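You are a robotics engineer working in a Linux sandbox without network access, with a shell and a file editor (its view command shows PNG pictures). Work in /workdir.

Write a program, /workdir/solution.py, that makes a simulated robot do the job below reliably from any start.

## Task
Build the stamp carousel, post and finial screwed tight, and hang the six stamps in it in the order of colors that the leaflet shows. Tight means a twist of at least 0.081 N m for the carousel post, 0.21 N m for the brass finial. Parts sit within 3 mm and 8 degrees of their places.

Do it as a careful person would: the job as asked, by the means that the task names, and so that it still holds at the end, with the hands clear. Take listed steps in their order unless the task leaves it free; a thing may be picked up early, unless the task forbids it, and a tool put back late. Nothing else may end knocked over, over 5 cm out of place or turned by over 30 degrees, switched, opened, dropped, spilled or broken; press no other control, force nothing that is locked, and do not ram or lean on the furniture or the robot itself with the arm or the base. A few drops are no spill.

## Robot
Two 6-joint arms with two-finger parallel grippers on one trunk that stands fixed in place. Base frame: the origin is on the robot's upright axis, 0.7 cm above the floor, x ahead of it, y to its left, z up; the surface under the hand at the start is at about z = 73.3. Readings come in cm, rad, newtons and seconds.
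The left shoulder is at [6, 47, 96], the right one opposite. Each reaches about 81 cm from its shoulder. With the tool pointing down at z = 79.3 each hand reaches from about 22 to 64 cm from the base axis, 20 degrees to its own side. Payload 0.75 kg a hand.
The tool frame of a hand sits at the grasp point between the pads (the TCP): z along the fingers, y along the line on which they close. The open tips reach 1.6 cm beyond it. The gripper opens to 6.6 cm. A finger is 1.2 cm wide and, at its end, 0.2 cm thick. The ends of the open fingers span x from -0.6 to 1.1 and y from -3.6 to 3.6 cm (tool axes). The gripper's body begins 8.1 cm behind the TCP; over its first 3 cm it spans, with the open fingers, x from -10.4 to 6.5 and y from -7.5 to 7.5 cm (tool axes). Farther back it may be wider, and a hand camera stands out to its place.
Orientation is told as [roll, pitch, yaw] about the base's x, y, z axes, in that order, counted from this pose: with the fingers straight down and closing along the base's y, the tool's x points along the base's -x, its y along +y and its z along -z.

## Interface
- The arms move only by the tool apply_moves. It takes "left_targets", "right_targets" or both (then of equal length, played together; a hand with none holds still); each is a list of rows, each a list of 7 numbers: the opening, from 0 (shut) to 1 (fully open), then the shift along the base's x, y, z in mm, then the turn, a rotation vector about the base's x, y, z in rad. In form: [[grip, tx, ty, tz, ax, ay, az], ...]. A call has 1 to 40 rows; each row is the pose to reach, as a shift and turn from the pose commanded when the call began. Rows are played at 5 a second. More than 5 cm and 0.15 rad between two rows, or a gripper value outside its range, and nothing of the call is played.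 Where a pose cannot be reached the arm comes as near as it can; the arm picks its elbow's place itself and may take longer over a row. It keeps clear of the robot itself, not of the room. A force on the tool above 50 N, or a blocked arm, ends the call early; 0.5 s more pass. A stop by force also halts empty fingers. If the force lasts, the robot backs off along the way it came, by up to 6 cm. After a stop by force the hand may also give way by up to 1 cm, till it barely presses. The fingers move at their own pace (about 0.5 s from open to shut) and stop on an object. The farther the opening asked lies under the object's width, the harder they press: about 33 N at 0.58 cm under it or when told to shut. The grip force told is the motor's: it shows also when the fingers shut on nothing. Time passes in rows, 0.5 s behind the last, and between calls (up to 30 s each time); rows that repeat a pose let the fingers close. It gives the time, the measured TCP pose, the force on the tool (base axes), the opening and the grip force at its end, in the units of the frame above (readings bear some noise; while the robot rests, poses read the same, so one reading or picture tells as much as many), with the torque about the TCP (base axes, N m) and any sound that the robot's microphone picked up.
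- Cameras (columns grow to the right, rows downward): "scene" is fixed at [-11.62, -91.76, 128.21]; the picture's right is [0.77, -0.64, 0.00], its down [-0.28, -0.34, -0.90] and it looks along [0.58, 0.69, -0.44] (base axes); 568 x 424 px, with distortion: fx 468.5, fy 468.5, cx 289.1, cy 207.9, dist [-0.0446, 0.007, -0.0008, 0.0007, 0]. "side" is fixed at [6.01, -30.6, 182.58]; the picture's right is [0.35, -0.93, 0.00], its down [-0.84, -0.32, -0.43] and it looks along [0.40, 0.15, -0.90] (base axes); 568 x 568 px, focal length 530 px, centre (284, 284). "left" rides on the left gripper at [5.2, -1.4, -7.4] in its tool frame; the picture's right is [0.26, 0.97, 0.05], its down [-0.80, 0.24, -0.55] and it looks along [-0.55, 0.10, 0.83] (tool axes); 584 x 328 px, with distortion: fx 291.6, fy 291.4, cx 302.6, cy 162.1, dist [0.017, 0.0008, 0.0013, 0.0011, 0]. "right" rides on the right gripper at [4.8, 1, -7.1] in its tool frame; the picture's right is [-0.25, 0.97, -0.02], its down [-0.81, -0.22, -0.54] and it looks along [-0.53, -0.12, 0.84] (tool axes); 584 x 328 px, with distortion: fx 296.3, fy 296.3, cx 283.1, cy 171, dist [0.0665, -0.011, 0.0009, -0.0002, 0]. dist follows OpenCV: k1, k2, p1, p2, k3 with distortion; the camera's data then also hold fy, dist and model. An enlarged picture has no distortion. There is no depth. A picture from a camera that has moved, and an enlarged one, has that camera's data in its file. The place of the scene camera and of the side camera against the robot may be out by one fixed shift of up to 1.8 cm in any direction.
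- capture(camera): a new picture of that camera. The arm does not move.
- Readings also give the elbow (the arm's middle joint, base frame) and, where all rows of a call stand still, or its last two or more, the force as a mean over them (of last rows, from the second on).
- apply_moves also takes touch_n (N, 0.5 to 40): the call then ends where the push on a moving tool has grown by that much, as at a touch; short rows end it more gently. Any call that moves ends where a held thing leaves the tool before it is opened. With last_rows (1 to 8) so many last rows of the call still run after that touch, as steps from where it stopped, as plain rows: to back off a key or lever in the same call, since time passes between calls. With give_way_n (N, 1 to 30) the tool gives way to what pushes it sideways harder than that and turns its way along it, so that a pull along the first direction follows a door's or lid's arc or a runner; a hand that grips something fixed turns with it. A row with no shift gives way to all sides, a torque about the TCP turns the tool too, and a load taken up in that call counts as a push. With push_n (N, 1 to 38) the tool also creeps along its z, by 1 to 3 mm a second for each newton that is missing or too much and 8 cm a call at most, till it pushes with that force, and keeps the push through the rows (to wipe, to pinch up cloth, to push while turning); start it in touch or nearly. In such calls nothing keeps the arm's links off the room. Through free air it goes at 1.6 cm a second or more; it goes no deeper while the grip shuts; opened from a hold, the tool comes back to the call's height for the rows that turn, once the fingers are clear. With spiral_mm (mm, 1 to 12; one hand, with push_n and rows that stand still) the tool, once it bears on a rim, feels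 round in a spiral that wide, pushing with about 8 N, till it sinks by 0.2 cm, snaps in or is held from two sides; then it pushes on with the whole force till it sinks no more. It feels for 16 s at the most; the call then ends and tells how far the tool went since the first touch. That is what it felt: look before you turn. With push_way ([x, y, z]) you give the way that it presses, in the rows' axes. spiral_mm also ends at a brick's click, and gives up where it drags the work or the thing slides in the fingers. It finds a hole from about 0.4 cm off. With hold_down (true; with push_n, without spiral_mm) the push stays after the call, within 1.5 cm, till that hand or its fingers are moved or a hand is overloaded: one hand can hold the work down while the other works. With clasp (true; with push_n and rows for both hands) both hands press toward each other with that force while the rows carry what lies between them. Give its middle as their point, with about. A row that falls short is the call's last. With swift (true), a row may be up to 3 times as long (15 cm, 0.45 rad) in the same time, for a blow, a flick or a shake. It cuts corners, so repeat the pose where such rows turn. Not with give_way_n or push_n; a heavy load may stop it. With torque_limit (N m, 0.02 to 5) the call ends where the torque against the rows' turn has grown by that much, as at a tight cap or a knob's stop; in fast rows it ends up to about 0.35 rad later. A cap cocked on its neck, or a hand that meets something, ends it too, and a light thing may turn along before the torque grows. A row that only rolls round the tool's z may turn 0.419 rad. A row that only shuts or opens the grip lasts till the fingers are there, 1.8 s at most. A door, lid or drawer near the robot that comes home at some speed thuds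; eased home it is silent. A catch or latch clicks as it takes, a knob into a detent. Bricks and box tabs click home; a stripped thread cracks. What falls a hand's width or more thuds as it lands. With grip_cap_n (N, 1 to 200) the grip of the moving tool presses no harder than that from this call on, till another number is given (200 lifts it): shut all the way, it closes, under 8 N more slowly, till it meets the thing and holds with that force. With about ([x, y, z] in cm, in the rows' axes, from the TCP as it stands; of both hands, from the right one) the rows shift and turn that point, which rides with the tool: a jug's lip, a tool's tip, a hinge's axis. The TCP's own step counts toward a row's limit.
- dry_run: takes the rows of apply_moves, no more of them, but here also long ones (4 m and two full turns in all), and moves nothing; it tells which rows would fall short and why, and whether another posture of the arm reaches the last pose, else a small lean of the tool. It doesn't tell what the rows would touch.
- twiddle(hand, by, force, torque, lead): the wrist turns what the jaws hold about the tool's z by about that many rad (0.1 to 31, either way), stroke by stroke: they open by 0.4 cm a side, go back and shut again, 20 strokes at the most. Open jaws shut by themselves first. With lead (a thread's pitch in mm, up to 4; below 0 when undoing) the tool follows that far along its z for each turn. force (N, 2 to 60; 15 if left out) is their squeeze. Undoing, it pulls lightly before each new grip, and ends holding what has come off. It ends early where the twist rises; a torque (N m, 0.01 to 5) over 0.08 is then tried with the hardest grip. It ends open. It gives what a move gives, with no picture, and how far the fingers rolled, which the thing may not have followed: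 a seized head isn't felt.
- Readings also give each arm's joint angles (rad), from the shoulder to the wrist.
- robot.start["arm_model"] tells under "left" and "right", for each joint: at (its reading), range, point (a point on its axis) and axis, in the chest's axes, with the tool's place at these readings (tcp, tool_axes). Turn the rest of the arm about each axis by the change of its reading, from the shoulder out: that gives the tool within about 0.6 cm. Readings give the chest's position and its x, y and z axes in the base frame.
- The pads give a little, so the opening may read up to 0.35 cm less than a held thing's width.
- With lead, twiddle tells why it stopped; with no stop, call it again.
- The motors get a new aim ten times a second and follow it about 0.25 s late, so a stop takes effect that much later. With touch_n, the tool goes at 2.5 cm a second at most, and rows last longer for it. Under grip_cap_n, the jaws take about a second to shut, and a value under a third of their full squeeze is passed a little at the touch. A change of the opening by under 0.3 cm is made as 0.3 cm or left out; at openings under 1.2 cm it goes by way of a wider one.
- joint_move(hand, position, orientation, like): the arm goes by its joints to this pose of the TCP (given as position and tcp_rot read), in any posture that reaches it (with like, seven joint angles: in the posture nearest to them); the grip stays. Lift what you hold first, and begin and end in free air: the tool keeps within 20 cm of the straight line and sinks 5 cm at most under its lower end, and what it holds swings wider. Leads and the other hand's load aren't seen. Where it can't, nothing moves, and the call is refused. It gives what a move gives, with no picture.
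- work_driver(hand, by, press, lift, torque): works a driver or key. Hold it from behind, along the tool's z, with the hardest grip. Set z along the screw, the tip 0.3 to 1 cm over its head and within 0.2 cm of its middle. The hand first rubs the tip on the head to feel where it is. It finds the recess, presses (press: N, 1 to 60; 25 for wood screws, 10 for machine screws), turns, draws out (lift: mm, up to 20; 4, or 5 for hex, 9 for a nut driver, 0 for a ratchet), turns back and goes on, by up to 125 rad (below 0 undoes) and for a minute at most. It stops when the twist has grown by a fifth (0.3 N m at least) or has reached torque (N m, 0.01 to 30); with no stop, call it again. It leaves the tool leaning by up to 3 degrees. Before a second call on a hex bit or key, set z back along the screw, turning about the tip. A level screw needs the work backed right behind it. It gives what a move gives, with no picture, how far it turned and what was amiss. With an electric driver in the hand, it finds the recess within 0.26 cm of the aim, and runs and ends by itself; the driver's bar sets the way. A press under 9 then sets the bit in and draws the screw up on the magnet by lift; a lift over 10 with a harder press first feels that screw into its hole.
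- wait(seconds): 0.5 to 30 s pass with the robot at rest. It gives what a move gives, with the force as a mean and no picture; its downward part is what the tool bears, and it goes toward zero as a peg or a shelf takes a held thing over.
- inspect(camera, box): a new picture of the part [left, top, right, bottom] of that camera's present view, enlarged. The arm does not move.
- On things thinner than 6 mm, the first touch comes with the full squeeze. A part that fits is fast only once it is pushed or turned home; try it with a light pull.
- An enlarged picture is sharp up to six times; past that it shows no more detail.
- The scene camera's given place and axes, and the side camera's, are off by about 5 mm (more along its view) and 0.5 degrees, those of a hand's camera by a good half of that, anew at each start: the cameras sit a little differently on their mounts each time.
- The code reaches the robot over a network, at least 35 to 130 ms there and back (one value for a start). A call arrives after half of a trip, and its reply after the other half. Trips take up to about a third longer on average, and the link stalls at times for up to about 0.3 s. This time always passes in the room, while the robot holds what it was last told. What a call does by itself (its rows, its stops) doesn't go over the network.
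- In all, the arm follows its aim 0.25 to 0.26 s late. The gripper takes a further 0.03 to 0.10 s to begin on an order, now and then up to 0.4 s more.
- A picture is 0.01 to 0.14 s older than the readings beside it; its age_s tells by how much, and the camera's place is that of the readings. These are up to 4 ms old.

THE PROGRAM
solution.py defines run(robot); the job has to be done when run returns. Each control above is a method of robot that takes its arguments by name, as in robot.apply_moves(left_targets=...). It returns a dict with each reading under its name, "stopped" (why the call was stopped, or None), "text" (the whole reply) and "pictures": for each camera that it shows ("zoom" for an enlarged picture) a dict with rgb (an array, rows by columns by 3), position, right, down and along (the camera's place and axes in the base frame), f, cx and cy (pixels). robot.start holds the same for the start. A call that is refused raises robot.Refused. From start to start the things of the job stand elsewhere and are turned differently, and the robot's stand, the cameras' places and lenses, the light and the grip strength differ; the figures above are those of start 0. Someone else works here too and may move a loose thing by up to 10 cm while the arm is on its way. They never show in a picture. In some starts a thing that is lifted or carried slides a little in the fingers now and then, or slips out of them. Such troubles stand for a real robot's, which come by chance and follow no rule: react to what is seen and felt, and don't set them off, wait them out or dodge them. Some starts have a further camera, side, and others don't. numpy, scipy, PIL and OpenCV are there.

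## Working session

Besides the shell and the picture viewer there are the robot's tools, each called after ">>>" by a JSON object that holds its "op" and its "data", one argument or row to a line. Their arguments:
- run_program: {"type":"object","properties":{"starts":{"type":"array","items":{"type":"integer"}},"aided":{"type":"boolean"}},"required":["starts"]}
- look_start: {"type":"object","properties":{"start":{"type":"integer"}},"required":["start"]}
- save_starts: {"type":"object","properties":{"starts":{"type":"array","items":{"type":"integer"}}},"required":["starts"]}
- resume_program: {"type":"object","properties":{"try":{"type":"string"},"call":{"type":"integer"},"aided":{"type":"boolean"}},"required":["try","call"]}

Start 0 reads:
clock: 0.0
left_position: [32.53, 13.89, 102.23]
left_tcp_rot: [0.009, 0.01, 0.0]
left_ft_force: [0.6, -0.1, -0.3]
left_moment: [-0.01, -0.01, 0.0]
left_gripper_width: 6.6
left_finger_force: 0.1
left_joint angles: [0.894, 0.234, 0.0, 1.389, 0.003, 1.532, 0.894]
left_elbow: [13.99, 37.1, 123.78]
right_position: [36.19, -21.03, 104.98]
right_tcp_rot: [-0.007, 0.005, 0.0]
right_ft_force: [0.2, -0.4, -0.6]
right_moment: [-0.01, 0.02, 0.0]
right_gripper_width: 6.6
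right_finger_force: 0.1
right_joint angles: [0.71, 0.138, 0.0, 1.431, 0.0, 1.581, 0.71]
right_elbow: [13.6, -40.5, 124.91]
chest position: [-0.02, 0.0, 96.0]
chest axes: [[1.0, 0.0002, 0.0], [-0.0002, 1.0, 0.0], [0.0, 0.0, 1.0]]
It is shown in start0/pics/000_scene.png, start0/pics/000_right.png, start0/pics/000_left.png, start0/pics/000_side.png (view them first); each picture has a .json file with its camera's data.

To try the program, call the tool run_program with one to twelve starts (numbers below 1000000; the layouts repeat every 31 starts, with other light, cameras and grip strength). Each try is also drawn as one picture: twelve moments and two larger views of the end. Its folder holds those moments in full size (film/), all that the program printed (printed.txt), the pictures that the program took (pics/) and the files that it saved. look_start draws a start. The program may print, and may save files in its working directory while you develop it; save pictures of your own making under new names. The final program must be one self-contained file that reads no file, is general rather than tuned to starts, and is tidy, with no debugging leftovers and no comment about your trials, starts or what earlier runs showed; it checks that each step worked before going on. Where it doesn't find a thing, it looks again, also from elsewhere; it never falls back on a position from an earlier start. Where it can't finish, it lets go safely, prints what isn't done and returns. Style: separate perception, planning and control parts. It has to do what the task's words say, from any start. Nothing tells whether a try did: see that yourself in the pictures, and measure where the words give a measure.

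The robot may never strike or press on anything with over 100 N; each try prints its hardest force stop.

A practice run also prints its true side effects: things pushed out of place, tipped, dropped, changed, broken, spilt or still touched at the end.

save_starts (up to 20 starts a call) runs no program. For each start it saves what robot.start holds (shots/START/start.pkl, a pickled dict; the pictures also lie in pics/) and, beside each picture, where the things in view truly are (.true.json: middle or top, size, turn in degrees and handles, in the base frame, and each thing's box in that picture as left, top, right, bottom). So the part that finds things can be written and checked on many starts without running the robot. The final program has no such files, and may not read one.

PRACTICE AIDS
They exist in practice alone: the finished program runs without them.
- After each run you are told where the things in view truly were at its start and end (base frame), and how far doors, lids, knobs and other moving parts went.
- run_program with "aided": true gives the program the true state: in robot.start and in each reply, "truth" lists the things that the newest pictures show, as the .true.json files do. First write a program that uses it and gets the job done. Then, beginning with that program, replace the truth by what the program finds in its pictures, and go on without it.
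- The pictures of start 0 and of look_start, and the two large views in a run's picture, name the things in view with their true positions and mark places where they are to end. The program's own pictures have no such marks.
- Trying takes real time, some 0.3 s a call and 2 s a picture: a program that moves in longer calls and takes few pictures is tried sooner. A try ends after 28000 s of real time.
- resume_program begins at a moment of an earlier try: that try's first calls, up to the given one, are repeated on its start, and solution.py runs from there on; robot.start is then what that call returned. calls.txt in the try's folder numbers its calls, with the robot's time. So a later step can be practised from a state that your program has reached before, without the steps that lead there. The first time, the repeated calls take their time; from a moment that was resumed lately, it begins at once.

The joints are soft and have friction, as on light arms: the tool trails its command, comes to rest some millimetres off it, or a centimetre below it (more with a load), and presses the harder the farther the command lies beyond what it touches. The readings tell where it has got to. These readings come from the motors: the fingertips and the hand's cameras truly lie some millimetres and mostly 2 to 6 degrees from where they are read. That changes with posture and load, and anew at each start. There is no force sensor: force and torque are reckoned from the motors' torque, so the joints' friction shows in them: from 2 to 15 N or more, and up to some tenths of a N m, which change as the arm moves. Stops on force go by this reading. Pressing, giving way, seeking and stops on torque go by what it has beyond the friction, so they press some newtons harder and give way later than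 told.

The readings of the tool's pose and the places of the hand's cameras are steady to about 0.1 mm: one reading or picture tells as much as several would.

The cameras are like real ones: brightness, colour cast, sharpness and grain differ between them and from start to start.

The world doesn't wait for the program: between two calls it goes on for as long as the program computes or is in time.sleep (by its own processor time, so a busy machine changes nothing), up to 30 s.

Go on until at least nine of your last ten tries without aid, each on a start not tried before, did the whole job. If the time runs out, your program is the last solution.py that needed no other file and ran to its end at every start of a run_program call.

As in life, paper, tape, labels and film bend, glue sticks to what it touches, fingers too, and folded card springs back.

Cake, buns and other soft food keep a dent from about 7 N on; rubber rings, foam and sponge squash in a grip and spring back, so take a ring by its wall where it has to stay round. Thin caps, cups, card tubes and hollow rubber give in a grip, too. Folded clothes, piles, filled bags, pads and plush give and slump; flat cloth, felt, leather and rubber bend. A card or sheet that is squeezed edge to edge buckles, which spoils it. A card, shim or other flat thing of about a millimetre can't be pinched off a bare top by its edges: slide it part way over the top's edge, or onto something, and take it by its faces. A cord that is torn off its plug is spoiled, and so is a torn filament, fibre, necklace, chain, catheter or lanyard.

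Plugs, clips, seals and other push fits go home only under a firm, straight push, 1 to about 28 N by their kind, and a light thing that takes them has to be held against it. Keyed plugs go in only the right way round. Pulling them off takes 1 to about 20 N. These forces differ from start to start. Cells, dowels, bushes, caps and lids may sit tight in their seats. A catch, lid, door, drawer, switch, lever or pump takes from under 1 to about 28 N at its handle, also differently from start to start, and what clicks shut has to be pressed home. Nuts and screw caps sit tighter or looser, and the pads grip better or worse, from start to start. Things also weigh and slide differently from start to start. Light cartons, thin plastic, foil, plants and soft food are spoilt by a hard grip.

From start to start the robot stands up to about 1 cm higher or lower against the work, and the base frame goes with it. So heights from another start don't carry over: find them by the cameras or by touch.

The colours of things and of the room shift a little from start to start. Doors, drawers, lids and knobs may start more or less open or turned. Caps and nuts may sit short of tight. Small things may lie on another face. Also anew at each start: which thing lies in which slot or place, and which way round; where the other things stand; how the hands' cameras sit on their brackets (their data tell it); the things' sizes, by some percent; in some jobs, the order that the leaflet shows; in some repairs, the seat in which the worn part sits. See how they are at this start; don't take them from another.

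```bash
cd /workdir && ls -laR . | head -50 && cat start0/pics/*.json && nproc && free -g && python3 -c "import cv2, scipy, numpy; print(cv2.__version__, scipy.__version__, numpy.__version__)"; python3 --version
```

```text
.:
total 16
drwxr-xr-x  4 agent agent 4096 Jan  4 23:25 .
drwxr-xr-x 22 root  root  4096 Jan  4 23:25 ..
drwxr-xr-x  2 agent agent 4096 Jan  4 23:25 pics
drwxr-xr-x  3 agent agent 4096 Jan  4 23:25 start0

./pics:
total 8
drwxr-xr-x 2 agent agent 4096 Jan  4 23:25 .
drwxr-xr-x 4 agent agent 4096 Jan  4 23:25 ..

./start0:
total 12
drwxr-xr-x 3 agent agent 4096 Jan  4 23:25 .
drwxr-xr-x 4 agent agent 4096 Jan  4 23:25 ..
drwxr-xr-x 2 agent agent 4096 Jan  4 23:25 pics

./start0/pics:
total 1364
drwxr-xr-x 2 agent agent   4096 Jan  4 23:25 .
drwxr-xr-x 3 agent agent   4096 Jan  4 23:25 ..
-rw-r--r-- 1 agent agent    272 Jan  1  1970 000_left.json
-rw-r--r-- 1 agent agent 280535 Jan  1  1970 000_left.png
-rw-r--r-- 1 agent agent    276 Jan  1  1970 000_right.json
-rw-r--r-- 1 agent agent 247428 Jan  1  1970 000_right.png
-rw-r--r-- 1 agent agent    273 Jan  1  1970 000_scene.json
-rw-r--r-- 1 agent agent 319990 Jan  1  1970 000_scene.png
-rw-r--r-- 1 agent agent    195 Jan  1  1970 000_side.json
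-rw-r--r-- 1 agent agent 512731 Jan  1  1970 000_side.png
{"position": [27.44, 12.44, 109.69], "right": [-0.2571, 0.9656, -0.0395], "down": [0.8031, 0.2362, 0.547], "along": [0.5375, 0.1089, -0.8362], "f": 291.6, "cx": 302.6, "cy": 162.1, "fy": 291.4, "dist": [0.017, 0.0008, 0.0013, 0.0011, 0], "model": "radial", "age_s": 0.116}{"position": [31.32, -19.99, 112.17], "right": [0.2521, 0.9675, 0.0151], "down": [0.8135, -0.2203, 0.5383], "along": [0.5242, -0.1234, -0.8425], "f": 296.3, "cx": 283.1, "cy": 171.0, "fy": 296.3, "dist": [0.0665, -0.011, 0.0009, -0.0002, 0], "model": "radial", "age_s": 0.119}{"position": [-11.62, -91.76, 128.21], "right": [0.7683, -0.6401, 0.0], "down": [-0.2797, -0.3357, -0.8995], "along": [0.5758, 0.691, -0.437], "f": 468.5, "cx": 289.1, "cy": 207.9, "fy": 468.5, "dist": [-0.0446, 0.007, -0.0008, 0.0007, 0], "model": "radial", "age_s": 0.13}{"position": [6.01, -30.6, 182.58], "right": [0.3549, -0.9349, 0.0], "down": [-0.8437, -0.3202, -0.4307], "along": [0.4027, 0.1529, -0.9025], "f": 529.7, "cx": 284.0, "cy": 284.0, "age_s": 0.114}2
               total        used        free      shared  buff/cache   available
Mem:               3           0           3           0           0           3
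Swap:              0           0           0
4.12.0 1.16.1 2.3.5
Python 3.13.15
```

View /workdir/start0/pics/000_scene.png

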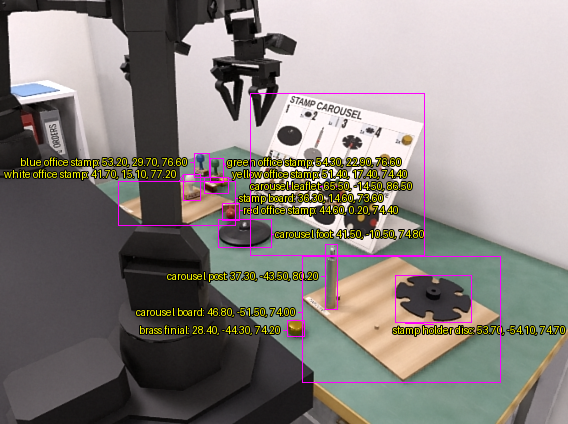

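View /workdir/start0/pics/000_side.png

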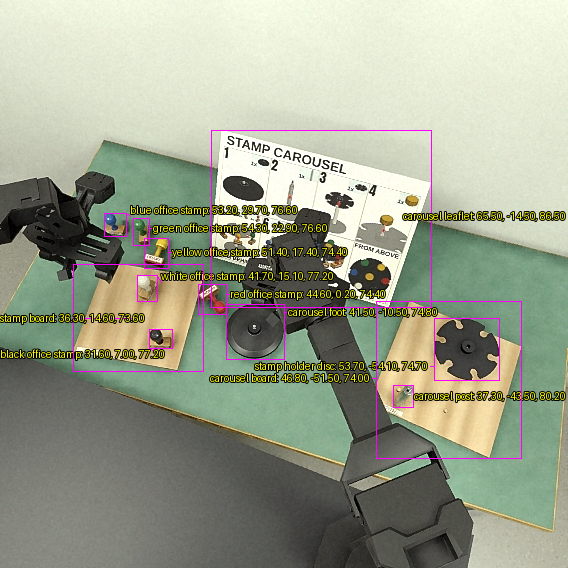

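View /workdir/start0/pics/000_left.png

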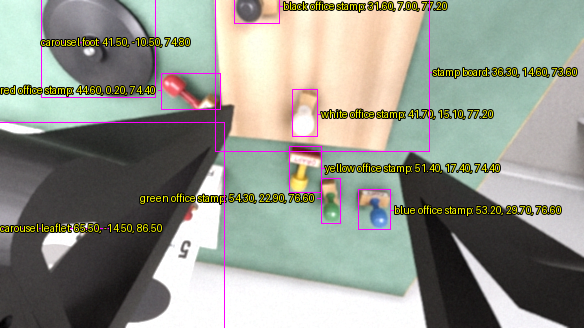

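View /workdir/start0/pics/000_right.png

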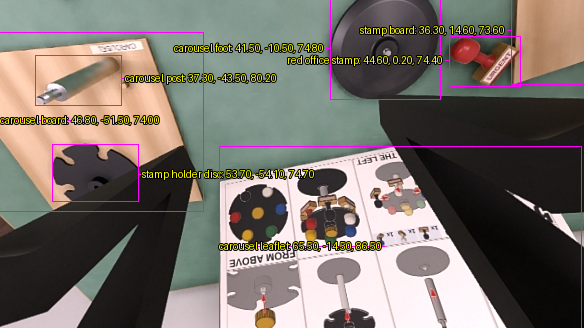

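>>> {"op": "save_starts", "data": {
  "starts": [0,1,2,3,4,5,6,7,8,9,10,11,12,13,14,15,16,17,18,19]
}}

```text
shots/0: start.pkl, pics/000_scene.true.json, pics/000_right.true.json, pics/000_left.true.json, pics/000_side.true.json
shots/1: start.pkl, pics/000_scene.true.json, pics/000_right.true.json, pics/000_left.true.json, pics/000_side.true.json
shots/2: start.pkl, pics/000_scene.true.json, pics/000_right.true.json, pics/000_left.true.json, pics/000_side.true.json
shots/3: start.pkl, pics/000_scene.true.json, pics/000_right.true.json, pics/000_left.true.json, pics/000_side.true.json
shots/4: start.pkl, pics/000_scene.true.json, pics/000_right.true.json, pics/000_left.true.json, pics/000_side.true.json
shots/5: start.pkl, pics/000_scene.true.json, pics/000_right.true.json, pics/000_left.true.json, pics/000_side.true.json
shots/6: start.pkl, pics/000_scene.true.json, pics/000_right.true.json, pics/000_left.true.json, pics/000_side.true.json
shots/7: start.pkl, pics/000_scene.true.json, pics/000_right.true.json, pics/000_left.true.json, pics/000_side.true.json
shots/8: start.pkl, pics/000_scene.true.json, pics/000_right.true.json, pics/000_left.true.json, pics/000_side.true.json
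shots/9: start.pkl, pics/000_scene.true.json, pics/000_right.true.json, pics/000_left.true.json, pics/000_side.true.json
shots/10: start.pkl, pics/000_scene.true.json, pics/000_right.true.json, pics/000_left.true.json, pics/000_side.true.json
shots/11: start.pkl, pics/000_scene.true.json, pics/000_right.true.json, pics/000_left.true.json, pics/000_side.true.json
shots/12: start.pkl, pics/000_scene.true.json, pics/000_right.true.json, pics/000_left.true.json, pics/000_side.true.json
shots/13: start.pkl, pics/000_scene.true.json, pics/000_right.true.json, pics/000_left.true.json, pics/000_side.true.json
shots/14: start.pkl, pics/000_scene.true.json, pics/000_right.true.json, pics/000_left.true.json, pics/000_side.true.json
shots/15: start.pkl, pics/000_scene.true.json, pics/000_right.true.json, pics/000_left.true.json, pics/000_side.true.json
shots/16: start.pkl, pics/000_scene.true.json, pics/000_right.true.json, pics/000_left.true.json, pics/000_side.true.json
shots/17: start.pkl, pics/000_scene.true.json, pics/000_right.true.json, pics/000_left.true.json, pics/000_side.true.json
shots/18: start.pkl, pics/000_scene.true.json, pics/000_right.true.json, pics/000_left.true.json, pics/000_side.true.json
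shots/19: start.pkl, pics/000_scene.true.json, pics/000_right.true.json, pics/000_left.true.json, pics/000_side.true.json
```

```bash
cd /workdir && ls -R shots | head -40
```

```text
shots:
0
1
10
11
12
13
14
15
16
17
18
19
2
3
4
5
6
7
8
9

shots/0:
pics
start.pkl

shots/0/pics:
000_left.json
000_left.png
000_left.true.json
000_right.json
000_right.png
000_right.true.json
000_scene.json
000_scene.png
000_scene.true.json
000_side.json
000_side.png
000_side.true.json
```

```bash
cd /workdir && cat shots/0/pics/000_side.true.json; echo; cat shots/0/pics/000_scene.true.json; echo; python3 -c "
import pickle
s=pickle.load(open('shots/0/start.pkl','rb'))
for k,v in s.items():
    if k=='pictures':
        for c,p in v.items(): print(c,{a:(b if a!='rgb' else b.shape) for a,b in p.items()})
    else: print(k,':',v)
"
```

```text
{"time_s": 0.0, "things": [{"name": "carousel foot", "centre": [41.5, -10.5, 74.8], "size": [12.5, 12.5, 3.1], "yaw": -56.0, "tilt": 0, "foot_top_z": [73.3, 76.4], "box": [226, 304, 284, 359]}, {"name": "stamp holder disc", "centre": [53.7, -54.1, 74.7], "size": [13.5, 13.7, 1.6], "yaw": -151.0, "tilt": 0, "foot_top_z": [73.9, 75.5], "box": [434, 318, 499, 380]}, {"name": "red office stamp", "centre": [44.6, 0.2, 74.4], "size": [4.4, 2.5, 6.7], "yaw": 147.0, "tilt": 87, "foot_top_z": [73.0, 75.9], "box": [198, 284, 226, 314]}, {"name": "yellow office stamp", "centre": [51.4, 17.4, 74.4], "size": [4.4, 2.5, 6.7], "yaw": 93.0, "tilt": 87, "foot_top_z": [73.0, 75.9], "box": [144, 238, 168, 268]}, {"name": "green office stamp", "centre": [54.3, 22.9, 76.6], "size": [4.4, 2.5, 6.7], "yaw": -153.0, "tilt": 0, "foot_top_z": [73.3, 80.0], "box": [133, 218, 149, 245]}, {"name": "blue office stamp", "centre": [53.2, 29.7, 76.6], "size": [4.4, 2.5, 6.7], "yaw":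 101.0, "tilt": 0, "foot_top_z": [73.3, 80.0], "box": [104, 213, 126, 236]}, {"name": "white office stamp", "centre": [41.7, 15.1, 77.2], "size": [4.4, 2.5, 6.7], "yaw": 178.0, "tilt": 0, "foot_top_z": [73.8, 80.6], "box": [137, 275, 157, 301]}, {"name": "black office stamp", "centre": [31.6, 7.0, 77.2], "size": [4.4, 2.5, 6.7], "yaw": 109.0, "tilt": 0, "foot_top_z": [73.8, 80.6], "box": [149, 329, 172, 348]}, {"name": "carousel post", "centre": [37.3, -43.5, 80.2], "size": [1.8, 1.8, 12.8], "yaw": -133.0, "tilt": 0, "foot_top_z": [73.9, 86.6], "box": [393, 385, 413, 407]}, {"name": "brass finial", "centre": [28.4, -44.3, 74.2], "size": [2.8, 2.8, 2.0], "yaw": 45.0, "tilt": 0, "foot_top_z": [73.3, 75.2]}, {"name": "stamp board", "centre": [36.3, 14.6, 73.6], "size": [22.9, 21.9, 0.6], "yaw": -79.0, "tilt": 0, "foot_top_z": [73.3, 73.8], "box": [73, 264, 203, 371]}, {"name": "carousel leaflet", "centre": [65.5, -14.5, 86.5], "size": [42.0, 19.3, 26.5], "yaw": -87.0, "tilt": 0, "foot_top_z": [73.3, 99.8], "box": [211, 130, 431, 307]}, {"name": "carousel board", "centre": [46.8, -51.5, 74.0], "size": [25.1, 25.1, 1.5], "yaw": -94.0, "tilt": 0, "foot_top_z": [73.3, 74.8], "box": [376, 301, 521, 458]}]}
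{"time_s": 0.0, "things": [{"name": "carousel foot", "centre": [41.5, -10.5, 74.8], "size": [12.5, 12.5, 3.1], "yaw": -56.0, "tilt": 0, "foot_top_z": [73.3, 76.4], "box": [218, 219, 271, 247]}, {"name": "stamp holder disc", "centre": [53.7, -54.1, 74.7], "size": [13.5, 13.7, 1.6], "yaw": -151.0, "tilt": 0, "foot_top_z": [73.9, 75.5], "box": [395, 275, 471, 322]}, {"name": "red office stamp", "centre": [44.6, 0.2, 74.4], "size": [4.4, 2.5, 6.7], "yaw": 147.0, "tilt": 87, "foot_top_z": [73.0, 75.9], "box": [222, 203, 239, 220]}, {"name": "yellow office stamp", "centre": [51.4, 17.4, 74.4], "size": [4.4, 2.5, 6.7], "yaw": 93.0, "tilt": 87, "foot_top_z": [73.0, 75.9], "box": [204, 177, 228, 193]}, {"name": "green office stamp", "centre": [54.3, 22.9, 76.6], "size": [4.4, 2.5, 6.7], "yaw": -153.0, "tilt": 0, "foot_top_z": [73.3, 80.0], "box": [210, 158, 223, 182]}, {"name": "blue office stamp", "centre": [53.2, 29.7, 76.6], "size": [4.4, 2.5, 6.7], "yaw": 101.0, "tilt": 0, "foot_top_z": [73.3, 80.0], "box": [194, 153, 209, 177]}, {"name": "white office stamp", "centre": [41.7, 15.1, 77.2], "size": [4.4, 2.5, 6.7], "yaw": 178.0, "tilt": 0, "foot_top_z": [73.8, 80.6], "box": [183, 174, 200, 200]}, {"name": "black office stamp", "centre": [31.6, 7.0, 77.2], "size": [4.4, 2.5, 6.7], "yaw": 109.0, "tilt": 0, "foot_top_z": [73.8, 80.6]}, {"name": "carousel post", "centre": [37.3, -43.5, 80.2], "size": [1.8, 1.8, 12.8], "yaw": -133.0, "tilt": 0, "foot_top_z": [73.9, 86.6], "box": [325, 244, 337, 309]}, {"name": "brass finial", "centre": [28.4, -44.3, 74.2], "size": [2.8, 2.8, 2.0], "yaw": 45.0, "tilt": 0, "foot_top_z": [73.3, 75.2], "box": [287, 320, 304, 336]}, {"name": "stamp board", "centre": [36.3, 14.6, 73.6], "size": [22.9, 21.9, 0.6], "yaw": -79.0, "tilt": 0, "foot_top_z": [73.3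, 73.8], "box": [118, 181, 235, 225]}, {"name": "carousel leaflet", "centre": [65.5, -14.5, 86.5], "size": [42.0, 19.3, 26.5], "yaw": -87.0, "tilt": 0, "foot_top_z": [73.3, 99.8], "box": [250, 93, 424, 255]}, {"name": "carousel board", "centre": [46.8, -51.5, 74.0], "size": [25.1, 25.1, 1.5], "yaw": -94.0, "tilt": 0, "foot_top_z": [73.3, 74.8], "box": [302, 256, 500, 382]}]}
stopped : None
text : clock: 0.0
left_position: [32.53, 13.89, 102.23]
left_tcp_rot: [0.009, 0.01, 0.0]
left_ft_force: [0.6, -0.1, -0.3]
left_moment: [-0.01, -0.01, 0.0]
left_gripper_width: 6.6
left_finger_force: 0.1
left_joint angles: [0.894, 0.234, 0.0, 1.389, 0.003, 1.532, 0.894]
left_elbow: [13.99, 37.1, 123.78]
right_position: [36.19, -21.03, 104.98]
right_tcp_rot: [-0.007, 0.005, 0.0]
right_ft_force: [0.2, -0.4, -0.6]
right_moment: [-0.01, 0.02, 0.0]
right_gripper_width: 6.6
right_finger_force: 0.1
right_joint angles: [0.71, 0.138, 0.0, 1.431, 0.0, 1.581, 0.71]
right_elbow: [13.6, -40.5, 124.91]
chest position: [-0.02, 0.0, 96.0]
chest axes: [[1.0, 0.0002, 0.0], [-0.0002, 1.0, 0.0], [0.0, 0.0, 1.0]]
clock : 0.0
left_position : [32.53, 13.89, 102.23]
left_tcp_rot : [0.009, 0.01, 0.0]
left_ft_force : [0.6, -0.1, -0.3]
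left_moment : [-0.01, -0.01, 0.0]
left_gripper_width : 6.6
left_finger_force : 0.1
left_joint angles : [0.894, 0.234, 0.0, 1.389, 0.003, 1.532, 0.894]
left_elbow : [13.99, 37.1, 123.78]
right_position : [36.19, -21.03, 104.98]
right_tcp_rot : [-0.007, 0.005, 0.0]
right_ft_force : [0.2, -0.4, -0.6]
right_moment : [-0.01, 0.02, 0.0]
right_gripper_width : 6.6
right_finger_force : 0.1
right_joint angles : [0.71, 0.138, 0.0, 1.431, 0.0, 1.581, 0.71]
right_elbow : [13.6, -40.5, 124.91]
chest position : [-0.02, 0.0, 96.0]
chest axes : [[1.0, 0.0002, 0.0], [-0.0002, 1.0, 0.0], [0.0, 0.0, 1.0]]
scene {'position': array([-11.62, -91.76, 128.21]), 'right': array([ 0.7683, -0.6401,  0.    ]), 'down': array([-0.2797, -0.3357, -0.8995]), 'along': array([ 0.5758,  0.691 , -0.437 ]), 'f': 468.5, 'cx': 289.1, 'cy': 207.9, 'fy': 468.5, 'dist': array([-0.0446,  0.007 , -0.0008,  0.0007,  0.    ]), 'model': 'radial', 'age_s': 0.13, 'rgb': (424, 568, 3)}
right {'position': array([ 31.32, -19.99, 112.17]), 'right': array([0.2521, 0.9675, 0.0151]), 'down': array([ 0.8135, -0.2203,  0.5383]), 'along': array([ 0.5242, -0.1234, -0.8425]), 'f': 296.3, 'cx': 283.1, 'cy': 171.0, 'fy': 296.3, 'dist': array([ 0.0665, -0.011 ,  0.0009, -0.0002,  0.    ]), 'model': 'radial', 'age_s': 0.119, 'rgb': (328, 584, 3)}
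left {'position': array([ 27.44,  12.44, 109.69]), 'right': array([-0.2571,  0.9656, -0.0395]), 'down': array([0.8031, 0.2362, 0.547 ]), 'along': array([ 0.5375,  0.1089, -0.8362]), 'f': 291.6, 'cx': 302.6, 'cy': 162.1, 'fy': 291.4, 'dist': array([0.017 , 0.0008, 0.0013, 0.0011, 0.    ]), 'model': 'radial', 'age_s': 0.116, 'rgb': (328, 584, 3)}
side {'position': array([  6.01, -30.6 , 182.58]), 'right': array([ 0.3549, -0.9349,  0.    ]), 'down': array([-0.8437, -0.3202, -0.4307]), 'along': array([ 0.4027,  0.1529, -0.9025]), 'f': 529.7, 'cx': 284.0, 'cy': 284.0, 'age_s': 0.114, 'rgb': (568, 568, 3)}
arm_model : {'left': {'at': [0.89413, 0.2344, 0.0, 1.38911, 0.00279, 1.53257, 0.89308], 'range': [[-3.05433, 3.05433], [-1.81514, 1.22173], [0.0, 0.0], [0.03491, 3.10669], [-3.05433, 3.05433], [-1.8326, 2.19911], [-3.05433, 3.05433]], 'point': [[6.0, 47.0, -4.81], [6.0, 47.0, 0.0], [6.0, 47.0, 0.0], [13.99, 37.05, 27.8], [26.49, 21.48, 26.75], [32.75, 13.69, 26.22], [32.63, 13.79, 15.75]], 'axis': [[0.0, 0.0, -1.0], [0.7797, 0.6261, 0.0], [0.0, 0.0, 0.0], [0.7797, 0.6261, 0.0], [-0.6253, 0.7786, 0.0526], [0.7796, 0.6262, -0.0028], [0.0111, -0.0094, 0.9999]], 'slides': [False, False, False, False, False, False, False], 'tcp': [32.53, 13.88, 6.25], 'tool_axes': [[-0.9999, 0.0001, 0.0103], [0.0002, 1.0, 0.0094], [-0.0103, 0.0094, -0.9999]]}, 'right': {'at': [0.71087, 0.13701, 0.0, 1.43169, -0.0007, 1.58179, 0.71], 'range': [[-3.05433, 3.05433], [-1.81514, 1.22173], [0.0, 0.0], [0.03491, 3.10669], [-3.05433, 3.05433], [-1.8326, 2.19911], [-3.05433, 3.05433]], 'point': [[6.0, -47.0, -4.8], [6.0, -47.0, 0.0], [6.0, -47.0, 0.0], [13.58, -40.48, 28.91], [28.73, -27.42, 28.95], [36.31, -20.9, 28.97], [36.24, -20.97, 18.49]], 'axis': [[0.0, 0.0, 1.0], [-0.6526, 0.7577, 0.0], [0.0, 0.0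, 0.0], [-0.6526, 0.7577, 0.0], [0.7577, 0.6526, 0.0021], [-0.6526, 0.7577, -0.0008], [-0.0063, -0.0064, -1.0]], 'slides': [False, False, False, False, False, False, False], 'tcp': [36.19, -21.03, 8.99], 'tool_axes': [[-1.0, -0.0001, 0.0055], [-0.0002, 1.0, -0.0064], [-0.0055, -0.0064, -1.0]]}}
```

```bash
cd /workdir && mkdir -p dev view && cat > dev/summ.py <<'E'
import pickle,json,glob,sys,os
import numpy as np
def truth(n):
    T={}
    for f in glob.glob(f'/workdir/shots/{n}/pics/*.true.json'):
        for t in json.load(open(f))['things']:
            T[t['name']]=t
    return T
if __name__=='__main__':
  for n in sorted(map(int,os.listdir('shots'))):
    s=pickle.load(open(f'shots/{n}/start.pkl','rb'))
    T=truth(n)
    print('==',n,list(s['pictures']),s['left_position'],s['right_position'],s['chest position'], 'scene',s['pictures']['scene']['position'], 'side', s['pictures'].get('side',{}).get('position'))
    for k in sorted(T):
        t=T[k]; print('   %-22s'%k,t['centre'],t['size'],t['yaw'],t['tilt'],t['foot_top_z'], {a:b for a,b in t.items() if a not in('name','centre','size','yaw','tilt','foot_top_z','box')} or '')
E
python3 dev/summ.py | head -150
```

```text
== 0 ['scene', 'right', 'left', 'side'] [32.53, 13.89, 102.23] [36.19, -21.03, 104.98] [-0.02, 0.0, 96.0] scene [-11.62 -91.76 128.21] side [  6.01 -30.6  182.58]
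   black office stamp     [31.6, 7.0, 77.2] [4.4, 2.5, 6.7] 109.0 0 [73.8, 80.6] 
   blue office stamp      [53.2, 29.7, 76.6] [4.4, 2.5, 6.7] 101.0 0 [73.3, 80.0] 
   brass finial           [28.4, -44.3, 74.2] [2.8, 2.8, 2.0] 45.0 0 [73.3, 75.2] 
   carousel board         [46.8, -51.5, 74.0] [25.1, 25.1, 1.5] -94.0 0 [73.3, 74.8] 
   carousel foot          [41.5, -10.5, 74.8] [12.5, 12.5, 3.1] -56.0 0 [73.3, 76.4] 
   carousel leaflet       [65.5, -14.5, 86.5] [42.0, 19.3, 26.5] -87.0 0 [73.3, 99.8] 
   carousel post          [37.3, -43.5, 80.2] [1.8, 1.8, 12.8] -133.0 0 [73.9, 86.6] 
   green office stamp     [54.3, 22.9, 76.6] [4.4, 2.5, 6.7] -153.0 0 [73.3, 80.0] 
   red office stamp       [44.6, 0.2, 74.4] [4.4, 2.5, 6.7] 147.0 87 [73.0, 75.9] 
   stamp board            [36.3, 14.6, 73.6] [22.9, 21.9, 0.6] -79.0 0 [73.3, 73.8] 
   stamp holder disc      [53.7, -54.1, 74.7] [13.5, 13.7, 1.6] -151.0 0 [73.9, 75.5] 
   white office stamp     [41.7, 15.1, 77.2] [4.4, 2.5, 6.7] 178.0 0 [73.8, 80.6] 
   yellow office stamp    [51.4, 17.4, 74.4] [4.4, 2.5, 6.7] 93.0 87 [73.0, 75.9] 
== 1 ['scene', 'right', 'left', 'side'] [35.88, 33.48, 99.32] [34.79, -6.57, 99.55] [0.01, 0.0, 96.0] scene [ -3.9  117.14 131.06] side [  3.05 -17.42 220.67]
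   black office stamp     [51.4, 18.7, 77.7] [4.6, 2.6, 7.0] -131.0 0 [74.2, 81.2] 
   blue office stamp      [45.8, 37.7, 78.3] [4.6, 2.6, 7.0] -136.0 0 [74.8, 81.8] 
   brass finial           [38.1, -25.3, 75.8] [2.9, 2.9, 2.0] 16.0 0 [74.8, 76.9] 
   carousel board         [51.5, -32.7, 75.0] [26.0, 26.0, 1.6] -86.0 0 [74.2, 75.8] 
   carousel foot          [45.9, -0.9, 75.8] [12.9, 12.9, 3.2] 128.0 0 [74.2, 77.4] 
   carousel leaflet       [73.9, 6.6, 87.5] [42.0, 19.3, 26.5] -84.0 0 [74.2, 100.7] 
   carousel post          [41.4, -24.6, 81.4] [1.9, 1.9, 13.2] 139.0 0 [74.8, 88.0] 
   green office stamp     [29.2, 38.0, 77.7] [4.6, 2.6, 7.0] 162.0 0 [74.2, 81.2] 
   red office stamp       [50.8, 31.6, 78.3] [4.6, 2.6, 7.0] -109.0 0 [74.8, 81.8] 
   stamp board            [48.1, 31.7, 74.5] [21.9, 20.9, 0.6] -84.0 0 [74.2, 74.8] 
   stamp holder disc      [62.9, -37.3, 75.7] [14.0, 14.1, 1.7] 1.0 0 [74.8, 76.5] 
   white office stamp     [32.3, 20.9, 77.7] [4.6, 2.6, 7.0] -140.0 0 [74.2, 81.2] 
   yellow office stamp    [42.1, 30.3, 78.3] [4.6, 2.6, 7.0] 105.0 0 [74.8, 81.8] 
== 2 ['scene', 'right', 'left', 'side'] [40.1, 27.29, 102.9] [27.86, -7.96, 104.29] [0.02, 0.01, 96.0] scene [   7.87 -132.59  119.57] side [ 56.   -10.69 187.27]
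   black office stamp     [33.0, 13.6, 77.0] [4.2, 2.4, 6.5] 13.0 0 [73.7, 80.2] 
   blue office stamp      [55.8, 11.0, 77.6] [4.2, 2.4, 6.5] -28.0 0 [74.3, 80.8] 
   brass finial           [58.8, -34.8, 74.7] [2.7, 2.7, 1.9] -19.0 0 [73.7, 75.6] 
   carousel foot          [45.2, -9.0, 75.2] [12.0, 12.0, 3.0] -59.0 0 [73.7, 76.7] 
   carousel post          [36.5, -37.3, 80.4] [1.7, 1.7, 12.3] 108.0 0 [74.3, 86.6] 
   green office stamp     [54.4, 24.8, 77.6] [4.2, 2.4, 6.5] 67.0 0 [74.3, 80.8] 
   red office stamp       [59.3, 23.6, 77.6] [4.2, 2.4, 6.5] -28.0 0 [74.3, 80.8] 
   stamp board            [50.1, 18.0, 74.0] [21.7, 20.8, 0.6] -88.0 0 [73.7, 74.3] 
   stamp holder disc      [54.8, -46.7, 75.1] [13.0, 13.1, 1.5] 25.0 0 [74.3, 75.9] 
   white office stamp     [52.3, 34.8, 77.0] [4.2, 2.4, 6.5] 143.0 0 [73.7, 80.2] 
   yellow office stamp    [35.7, 15.8, 74.9] [4.2, 2.4, 6.5] -101.0 87 [73.5, 76.2] 
== 3 ['scene', 'right', 'left', 'side'] [27.3, 9.94, 107.33] [32.41, -14.37, 105.96] [-0.01, 0.0, 96.0] scene [ 12.95 -92.74 116.11] side [ 10.4   15.65 180.13]
   black office stamp     [55.7, 26.2, 77.9] [4.5, 2.6, 6.9] -58.0 0 [74.4, 81.3] 
   blue office stamp      [35.5, 27.9, 78.5] [4.5, 2.6, 6.9] 104.0 0 [75.0, 81.9] 
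   brass finial           [32.8, -27.6, 76.1] [2.9, 2.9, 2.0] -54.0 0 [75.1, 77.1] 
   carousel board         [42.2, -41.5, 75.2] [25.7, 25.7, 1.5] -96.0 0 [74.4, 76.0] 
   carousel foot          [45.2, -14.6, 76.0] [12.7, 12.7, 3.2] 91.0 0 [74.4, 77.6] 
   carousel post          [34.7, -34.2, 81.6] [1.8, 1.8, 13.0] -174.0 0 [75.1, 88.1] 
   green office stamp     [36.7, 21.9, 78.5] [4.5, 2.6, 6.9] 84.0 0 [75.0, 81.9] 
   red office stamp       [30.3, 7.6, 77.9] [4.5, 2.6, 6.9] 56.0 0 [74.4, 81.3] 
   stamp board            [40.8, 25.0, 74.7] [23.7, 22.7, 0.6] -87.0 0 [74.4, 75.0] 
   stamp holder disc      [49.4, -38.9, 75.9] [13.8, 14.0, 1.6] 87.0 0 [75.1, 76.7] 
   white office stamp     [38.6, 34.5, 78.5] [4.5, 2.6, 6.9] 36.0 0 [75.0, 81.9] 
   yellow office stamp    [56.4, 9.7, 77.9] [4.5, 2.6, 6.9] 8.0 0 [74.4, 81.3] 
== 4 ['scene', 'right', 'left', 'side'] [32.22, 14.83, 106.28] [33.6, -11.11, 104.14] [-0.01, 0.01, 95.98] scene [ 13.48 -94.72 119.34] side [ 49.21 -19.22 182.47]
   black office stamp     [27.9, 19.5, 78.5] [4.4, 2.5, 6.7] -1.0 0 [75.1, 81.9] 
   blue office stamp      [48.5, 26.6, 78.5] [4.4, 2.5, 6.7] 177.0 0 [75.1, 81.9] 
   brass finial           [34.9, -39.9, 76.1] [2.8, 2.8, 2.0] -29.0 0 [75.1, 77.1] 
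   carousel board         [38.9, -42.8, 75.3] [25.1, 25.1, 1.5] -101.0 0 [74.5, 76.0] 
   carousel foot          [46.1, -9.4, 76.1] [12.5, 12.5, 3.1] 108.0 0 [74.5, 77.6] 
   carousel leaflet       [69.4, -7.9, 87.8] [42.0, 19.3, 26.5] -89.0 0 [74.5, 101.0] 
   carousel post          [32.1, -32.2, 81.5] [1.8, 1.8, 12.8] 63.0 0 [75.1, 87.9] 
   green office stamp     [42.1, 11.6, 78.5] [4.4, 2.5, 6.7] -73.0 0 [75.1, 81.9] 
   red office stamp       [42.7, 19.1, 78.5] [4.4, 2.5, 6.7] -30.0 0 [75.1, 81.9] 
   stamp board            [39.4, 22.0, 74.8] [24.5, 23.4, 0.6] -50.0 0 [74.5, 75.1] 
   stamp holder disc      [46.1, -43.6, 75.9] [13.5, 13.7, 1.6] 42.0 0 [75.1, 76.7] 
   white office stamp     [49.8, 17.0, 78.5] [4.4, 2.5, 6.7] 34.0 0 [75.1, 81.9] 
   yellow office stamp    [30.0, 26.6, 78.5] [4.4, 2.5, 6.7] -141.0 0 [75.1, 81.9] 
== 5 ['scene', 'right', 'left', 'side'] [39.61, 13.45, 96.12] [34.27, -24.11, 107.79] [0.01, -0.0, 95.99] scene [-16.94  50.88 110.5 ] side [ 49.18 -18.37 184.17]
   black office stamp     [41.4, -2.6, 76.0] [4.6, 2.6, 7.0] -8.0 87 [74.5, 77.5] 
   blue office stamp      [28.1, 22.4, 76.0] [4.6, 2.6, 7.0] -83.0 87 [74.5, 77.5] 
   brass finial           [43.0, -35.1, 76.4] [2.9, 2.9, 2.0] -43.0 0 [75.4, 77.4] 
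   carousel board         [47.6, -44.5, 75.5] [26.0, 26.0, 1.6] -84.0 0 [74.7, 76.3] 
   carousel foot          [47.0, -15.5, 76.4] [12.9, 12.9, 3.2] 84.0 0 [74.7, 78.0] 
   carousel post          [39.0, -37.0, 82.0] [1.9, 1.9, 13.2] 51.0 0 [75.4, 88.6] 
   green office stamp     [45.7, 9.6, 78.8] [4.6, 2.6, 7.0] 113.0 0 [75.4, 82.3] 
   red office stamp       [56.0, 7.5, 78.2] [4.6, 2.6, 7.0] -15.0 0 [74.7, 81.7] 
   stamp board            [42.8, 12.7, 75.1] [22.0, 21.0, 0.6] -91.0 0 [74.7, 75.4] 
   stamp holder disc      [55.7, -47.9, 76.2] [14.0, 14.2, 1.7] 174.0 0 [75.4, 77.0] 
   white office stamp     [44.7, 15.0, 78.8] [4.6, 2.6, 7.0] -136.0 0 [75.4, 82.3] 
   yellow office stamp    [32.9, 8.4, 78.8] [4.6, 2.6, 7.0] -173.0 0 [75.4, 82.3] 
== 6 ['scene', 'right', 'left', 'side'] [34.93, 5.9, 98.83] [42.15, -28.94, 101.6] [-0.02, 0.0, 96.0] scene [  11.17 -129.82  127.47] side [ -4.48   7.91 208.63]
   black office stamp     [29.9, 29.3, 77.4] [4.3, 2.4, 6.5] -36.0 0 [74.1, 80.7] 
   blue office stamp      [32.1, 20.1, 78.0] [4.3, 2.4, 6.5] -164.0 0 [74.7, 81.2] 
   brass finial           [43.4, -55.8, 75.7] [2.7, 2.7, 1.9] 109.0 0 [74.7, 76.6] 
   carousel board         [44.3, -50.7, 74.9] [24.3, 24.3, 1.5] -83.0 0 [74.1, 75.6] 
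   carousel foot          [43.0, -22.3, 75.6] [12.1, 12.1, 3.0] -106.0 0 [74.1, 77.2] 
   carousel leaflet       [72.1, -4.8, 87.4] [42.0, 19.3, 26.5] -85.0 0 [74.1, 100.7] 
   carousel post          [37.6, -41.8, 80.9] [1.8, 1.8, 12.4] 67.0 0 [74.7, 87.1] 
   green office stamp     [49.8, 16.6, 78.0] [4.3, 2.4, 6.5] 138.0 0 [74.7, 81.2] 
   red office stamp       [52.5, 23.5, 77.4] [4.3, 2.4, 6.5] 122.0 0 [74.1, 80.7] 
   stamp board            [42.4, 14.9, 74.4] [22.1, 21.1, 0.6] -71.0 0 [74.1, 74.7] 
   stamp holder disc      [48.7, -43.3, 75.5] [13.1, 13.2, 1.6] 154.0 0 [74.7, 76.3] 
   white office stamp     [39.7, 2.6, 78.0] [4.3, 2.4, 6.5] 111.0 0 [74.7, 81.2] 
   yellow office stamp    [31.2, 8.5, 77.4] [4.3, 2.4, 6.5] 121.0 0 [74.1, 80.7] 
== 7 ['scene', 'right', 'left', 'side'] [33.28, 12.14, 99.97] [32.71, -13.55, 102.01] [-0.0, 0.02, 96.02] scene [ 36.85  80.98 111.69] side [ 15.15 -17.56 183.99]
   black office stamp     [28.6, 31.0, 78.6] [4.3, 2.5, 6.6] 150.0 0 [75.3, 81.9] 
   blue office stamp      [47.2, 28.0, 78.6] [4.3, 2.5, 6.6] -99.0 0 [75.3, 81.9] 
   brass finial           [33.2, -53.8, 76.2] [2.8, 2.8, 1.9] -176.0 0 [75.2, 77.1] 
   carousel board         [40.3, -47.1, 75.4] [24.6, 24.6, 1.5] -92.0 0 [74.6, 76.1] 
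   carousel foot          [45.1, -2.2, 76.2] [12.2, 12.2, 3.0] 99.0 0 [74.6, 77.7] 
   carousel leaflet       [69.3, -9.4, 87.9] [42.0, 19.3, 26.5] -91.0 0 [74.6, 101.2] 
   carousel post          [31.9, -37.1, 81.5] [1.8, 1.8, 12.5] 172.0 0 [75.2, 87.7] 
   green office stamp     [56.0, 32.1, 77.9] [4.3, 2.5, 6.6] -90.0 0 [74.6, 81.2] 
   red office stamp       [36.1, 9.7, 78.6] [4.3, 2.5, 6.6] 137.0 0 [75.3, 81.9] 
   stamp board            [36.6, 19.6, 75.0] [23.4, 22.4, 0.6] -91.0 0 [74.6, 75.3] 
   stamp holder disc      [47.4, -36.3, 76.0] [13.2, 13.4, 1.6] 83.0 0 [75.2, 76.8] 
   white office stamp     [42.6, 9.1, 78.6] [4.3, 2.5, 6.6] 173.0 0 [75.3, 81.9] 
   yellow office stamp    [40.9, 15.3, 78.6] [4.3, 2.5, 6.6] 162.0 0 [75.3, 81.9] 
== 8 ['scene', 'right', 'left', 'side'] [36.54, 20.35, 101.41] [34.31, -8.66, 103.46] [0.0, 0.01, 96.01] scene [  7.48  87.56 116.32] side [ 55.06 -11.85 185.7 ]
   black office stamp     [51.0, 21.2, 78.3] [4.1, 2.3, 6.3] 168.0 0 [75.2, 81.5] 
   blue office stamp      [42.7, 25.3, 78.3] [4.1, 2.3, 6.3] -116.0 0 [75.2, 81.5] 
   brass finial           [37.3, -29.2, 76.1] [2.6, 2.6, 1.8] 49.0 0 [75.2, 77.0] 
   carousel board         [36.7, -37.4, 75.3] [23.3, 23.3, 1.4] -92.0 0 [74.6, 76.0] 
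   carousel foot          [45.3, -6.8, 76.1] [11.6, 11.6, 2.9] -94.0 0 [74.6, 77.5] 
   carousel leaflet       [68.6, -4.9, 87.9] [42.0, 19.3, 26.5] -101.0 0 [74.6, 101.2] 
   carousel post          [27.3, -28.6, 81.1] [1.7, 1.7, 11.9] -97.0 0 [75.2, 87.0] 
   green office stamp     [42.4, 41.0, 77.8] [4.1, 2.3, 6.3] 79.0 0 [74.6, 80.9] 
   red office stamp       [57.2, 28.2, 77.8] [4.1, 2.3, 6.3] 97.0 0 [74.6, 80.9] 
   stamp board            [45.0, 27.2, 74.9] [21.7, 20.8, 0.6] -93.0 0 [74.6, 75.2] 
   stamp holder disc      [51.8, -37.4, 75.7] [12.5, 12.7, 1.5] 89.0 3 [74.6, 76.9] 
   white office stamp     [44.8, 8.7, 77.8] [4.1, 2.3, 6.3] -37.0 0 [74.6, 80.9] 
   yellow office stamp    [31.9, 20.9, 77.8] [4.1, 2.3, 6.3] -167.0 0 [74.6, 80.9] 
== 9 ['scene', 'right', 'left', 'side'] [32.99, 71.4, 102.57] [26.26, -12.33, 106.91] [-0.02, 0.01, 96.0] scene [ 14.59 -91.33 111.02] side [ 42.52 -10.96 197.41]
   black office stamp     [60.3, 25.5, 78.6] [4.7, 2.7, 7.2] 113.0 0 [75.0, 82.2] 
   blue office stamp      [37.7, 21.6, 78.0] [4.7, 2.7, 7.2] 118.0 0 [74.4, 81.6] 
   brass finial           [48.1, -48.1, 76.1] [3.0, 3.0, 2.1] 104.0 0 [75.1, 77.2] 
   carousel foot          [39.7, -8.8, 76.1] [13.4, 13.4, 3.3] -50.0 0 [74.4, 77.8] 
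   carousel post          [38.1, -35.4, 81.9] [1.9, 1.9, 13.7] 62.0 0 [75.1, 88.7] 
   green office stamp     [34.2, 13.1, 78.0] [4.7, 2.7, 7.2] -145.0 0 [74.4, 81.6] 
   red office stamp       [69.1, 27.9, 75.7] [4.7, 2.7, 7.2] 136.0 87 [74.1, 77.2] 
   stamp holder disc      [51.0, -30.7, 75.8] [14.5, 14.6, 1.7] 33.0 4 [74.2, 77.3] 
   white office stamp     [42.4, 11.6, 78.0] [4.7, 2.7, 7.2] -162.0 0 [74.4, 81.6] 
   yellow office stamp    [53.4, 14.5, 78.6] [4.7, 2.7, 7.2] 19.0 0 [75.0, 82.2] 
== 10 ['scene', 'right', 'left', 'side'] [36.96, 19.36, 98.17] [28.34, -6.26, 107.09] [0.01, -0.0, 96.0] scene [  0.73 -84.65 123.11] side [ 17.99 -15.42 183.65]
   black office stamp     [62.0, 18.1, 77.6] [4.1, 2.3, 6.2] -95.0 0 [74.5, 80.7] 
   blue office stamp      [62.1, 37.6, 77.6] [4.1, 2.3, 6.2] -173.0 0 [74.5, 80.7] 
   brass finial           [61.1, -32.4, 75.4] [2.6, 2.6, 1.8] 68.0 0 [74.5, 76.3] 
   carousel foot          [48.2, -6.3, 76.0] [11.5, 11.5, 2.9] -5.0 0 [74.5, 77.4] 
   carousel post          [35.4, -25.0, 80.9] [1.7, 1.7, 11.7] 125.0 0 [75.1, 86.8] 
   green office stamp     [61.6, 29.5, 77.6] [4.1, 2.3, 6.2] -120.0 0 [74.5, 80.7] 
   red office stamp       [31.5, 26.1, 77.6] [4.1, 2.3, 6.2] -7.0 0 [74.5, 80.7] 
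   stamp board            [47.0, 24.8, 74.8] [22.3, 21.4, 0.6] -87.0 0 [74.5, 75.1] 
   stamp holder disc      [43.6, -39.7, 75.8] [12.4, 12.6, 1.5] 85.0 0 [75.1, 76.6] 
   white office stamp     [43.4, 9.4, 75.6] [4.1, 2.3, 6.2] 12.0 87 [74.3, 76.9] 
   yellow office stamp    [39.0, 15.1, 78.2] [4.1, 2.3, 6.2] -120.0 0 [75.1, 81.3] 
== 11 ['scene', 'right', 'left', 'side'] [35.62, 21.88, 106.26] [33.93, -10.08, 101.75] [-0.0, 0.01, 96.01] scene [ 18.66 -92.51 117.83] side [ 60.1  -27.34 182.67]
   black office stamp     [32.9, 25.6, 77.0] [4.2, 2.4, 6.3] 61.0 0 [73.8, 80.1] 
   blue office stamp      [42.5, 6.2, 74.9] [4.2, 2.4, 6.3] 11.0 87 [73.5, 76.3] 
   brass finial           [45.1, -52.0, 74.7] [2.6, 2.6, 1.8] 77.0 0 [73.8, 75.6] 
   carousel board         [55.3, -35.4, 74.5] [23.6, 23.6, 1.4] -81.0 0 [73.8, 75.2] 
```

```bash
cd /workdir && python3 -c "
import cv2,numpy as np
for k,rng in enumerate([range(1,7),range(7,13)]):
    ims=[cv2.imread(f'shots/{n}/pics/000_side.png') for n in rng]
    ims=[cv2.resize(i,(568,568)) for i in ims]
    cv2.imwrite(f'view/side{k}.png',np.vstack([np.hstack(ims[:3]),np.hstack(ims[3:])]))
ims=[cv2.imread(f'shots/{n}/pics/000_scene.png') for n in range(1,10)]
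print([i.shape for i in ims])
cv2.imwrite(f'view/scene0.png',np.vstack([np.hstack(ims[:3]),np.hstack(ims[3:6]),np.hstack(ims[6:])]))
"
```

```text
[(424, 568, 3), (424, 568, 3), (424, 568, 3), (424, 568, 3), (424, 568, 3), (424, 568, 3), (424, 568, 3), (424, 568, 3), (424, 568, 3)]
```

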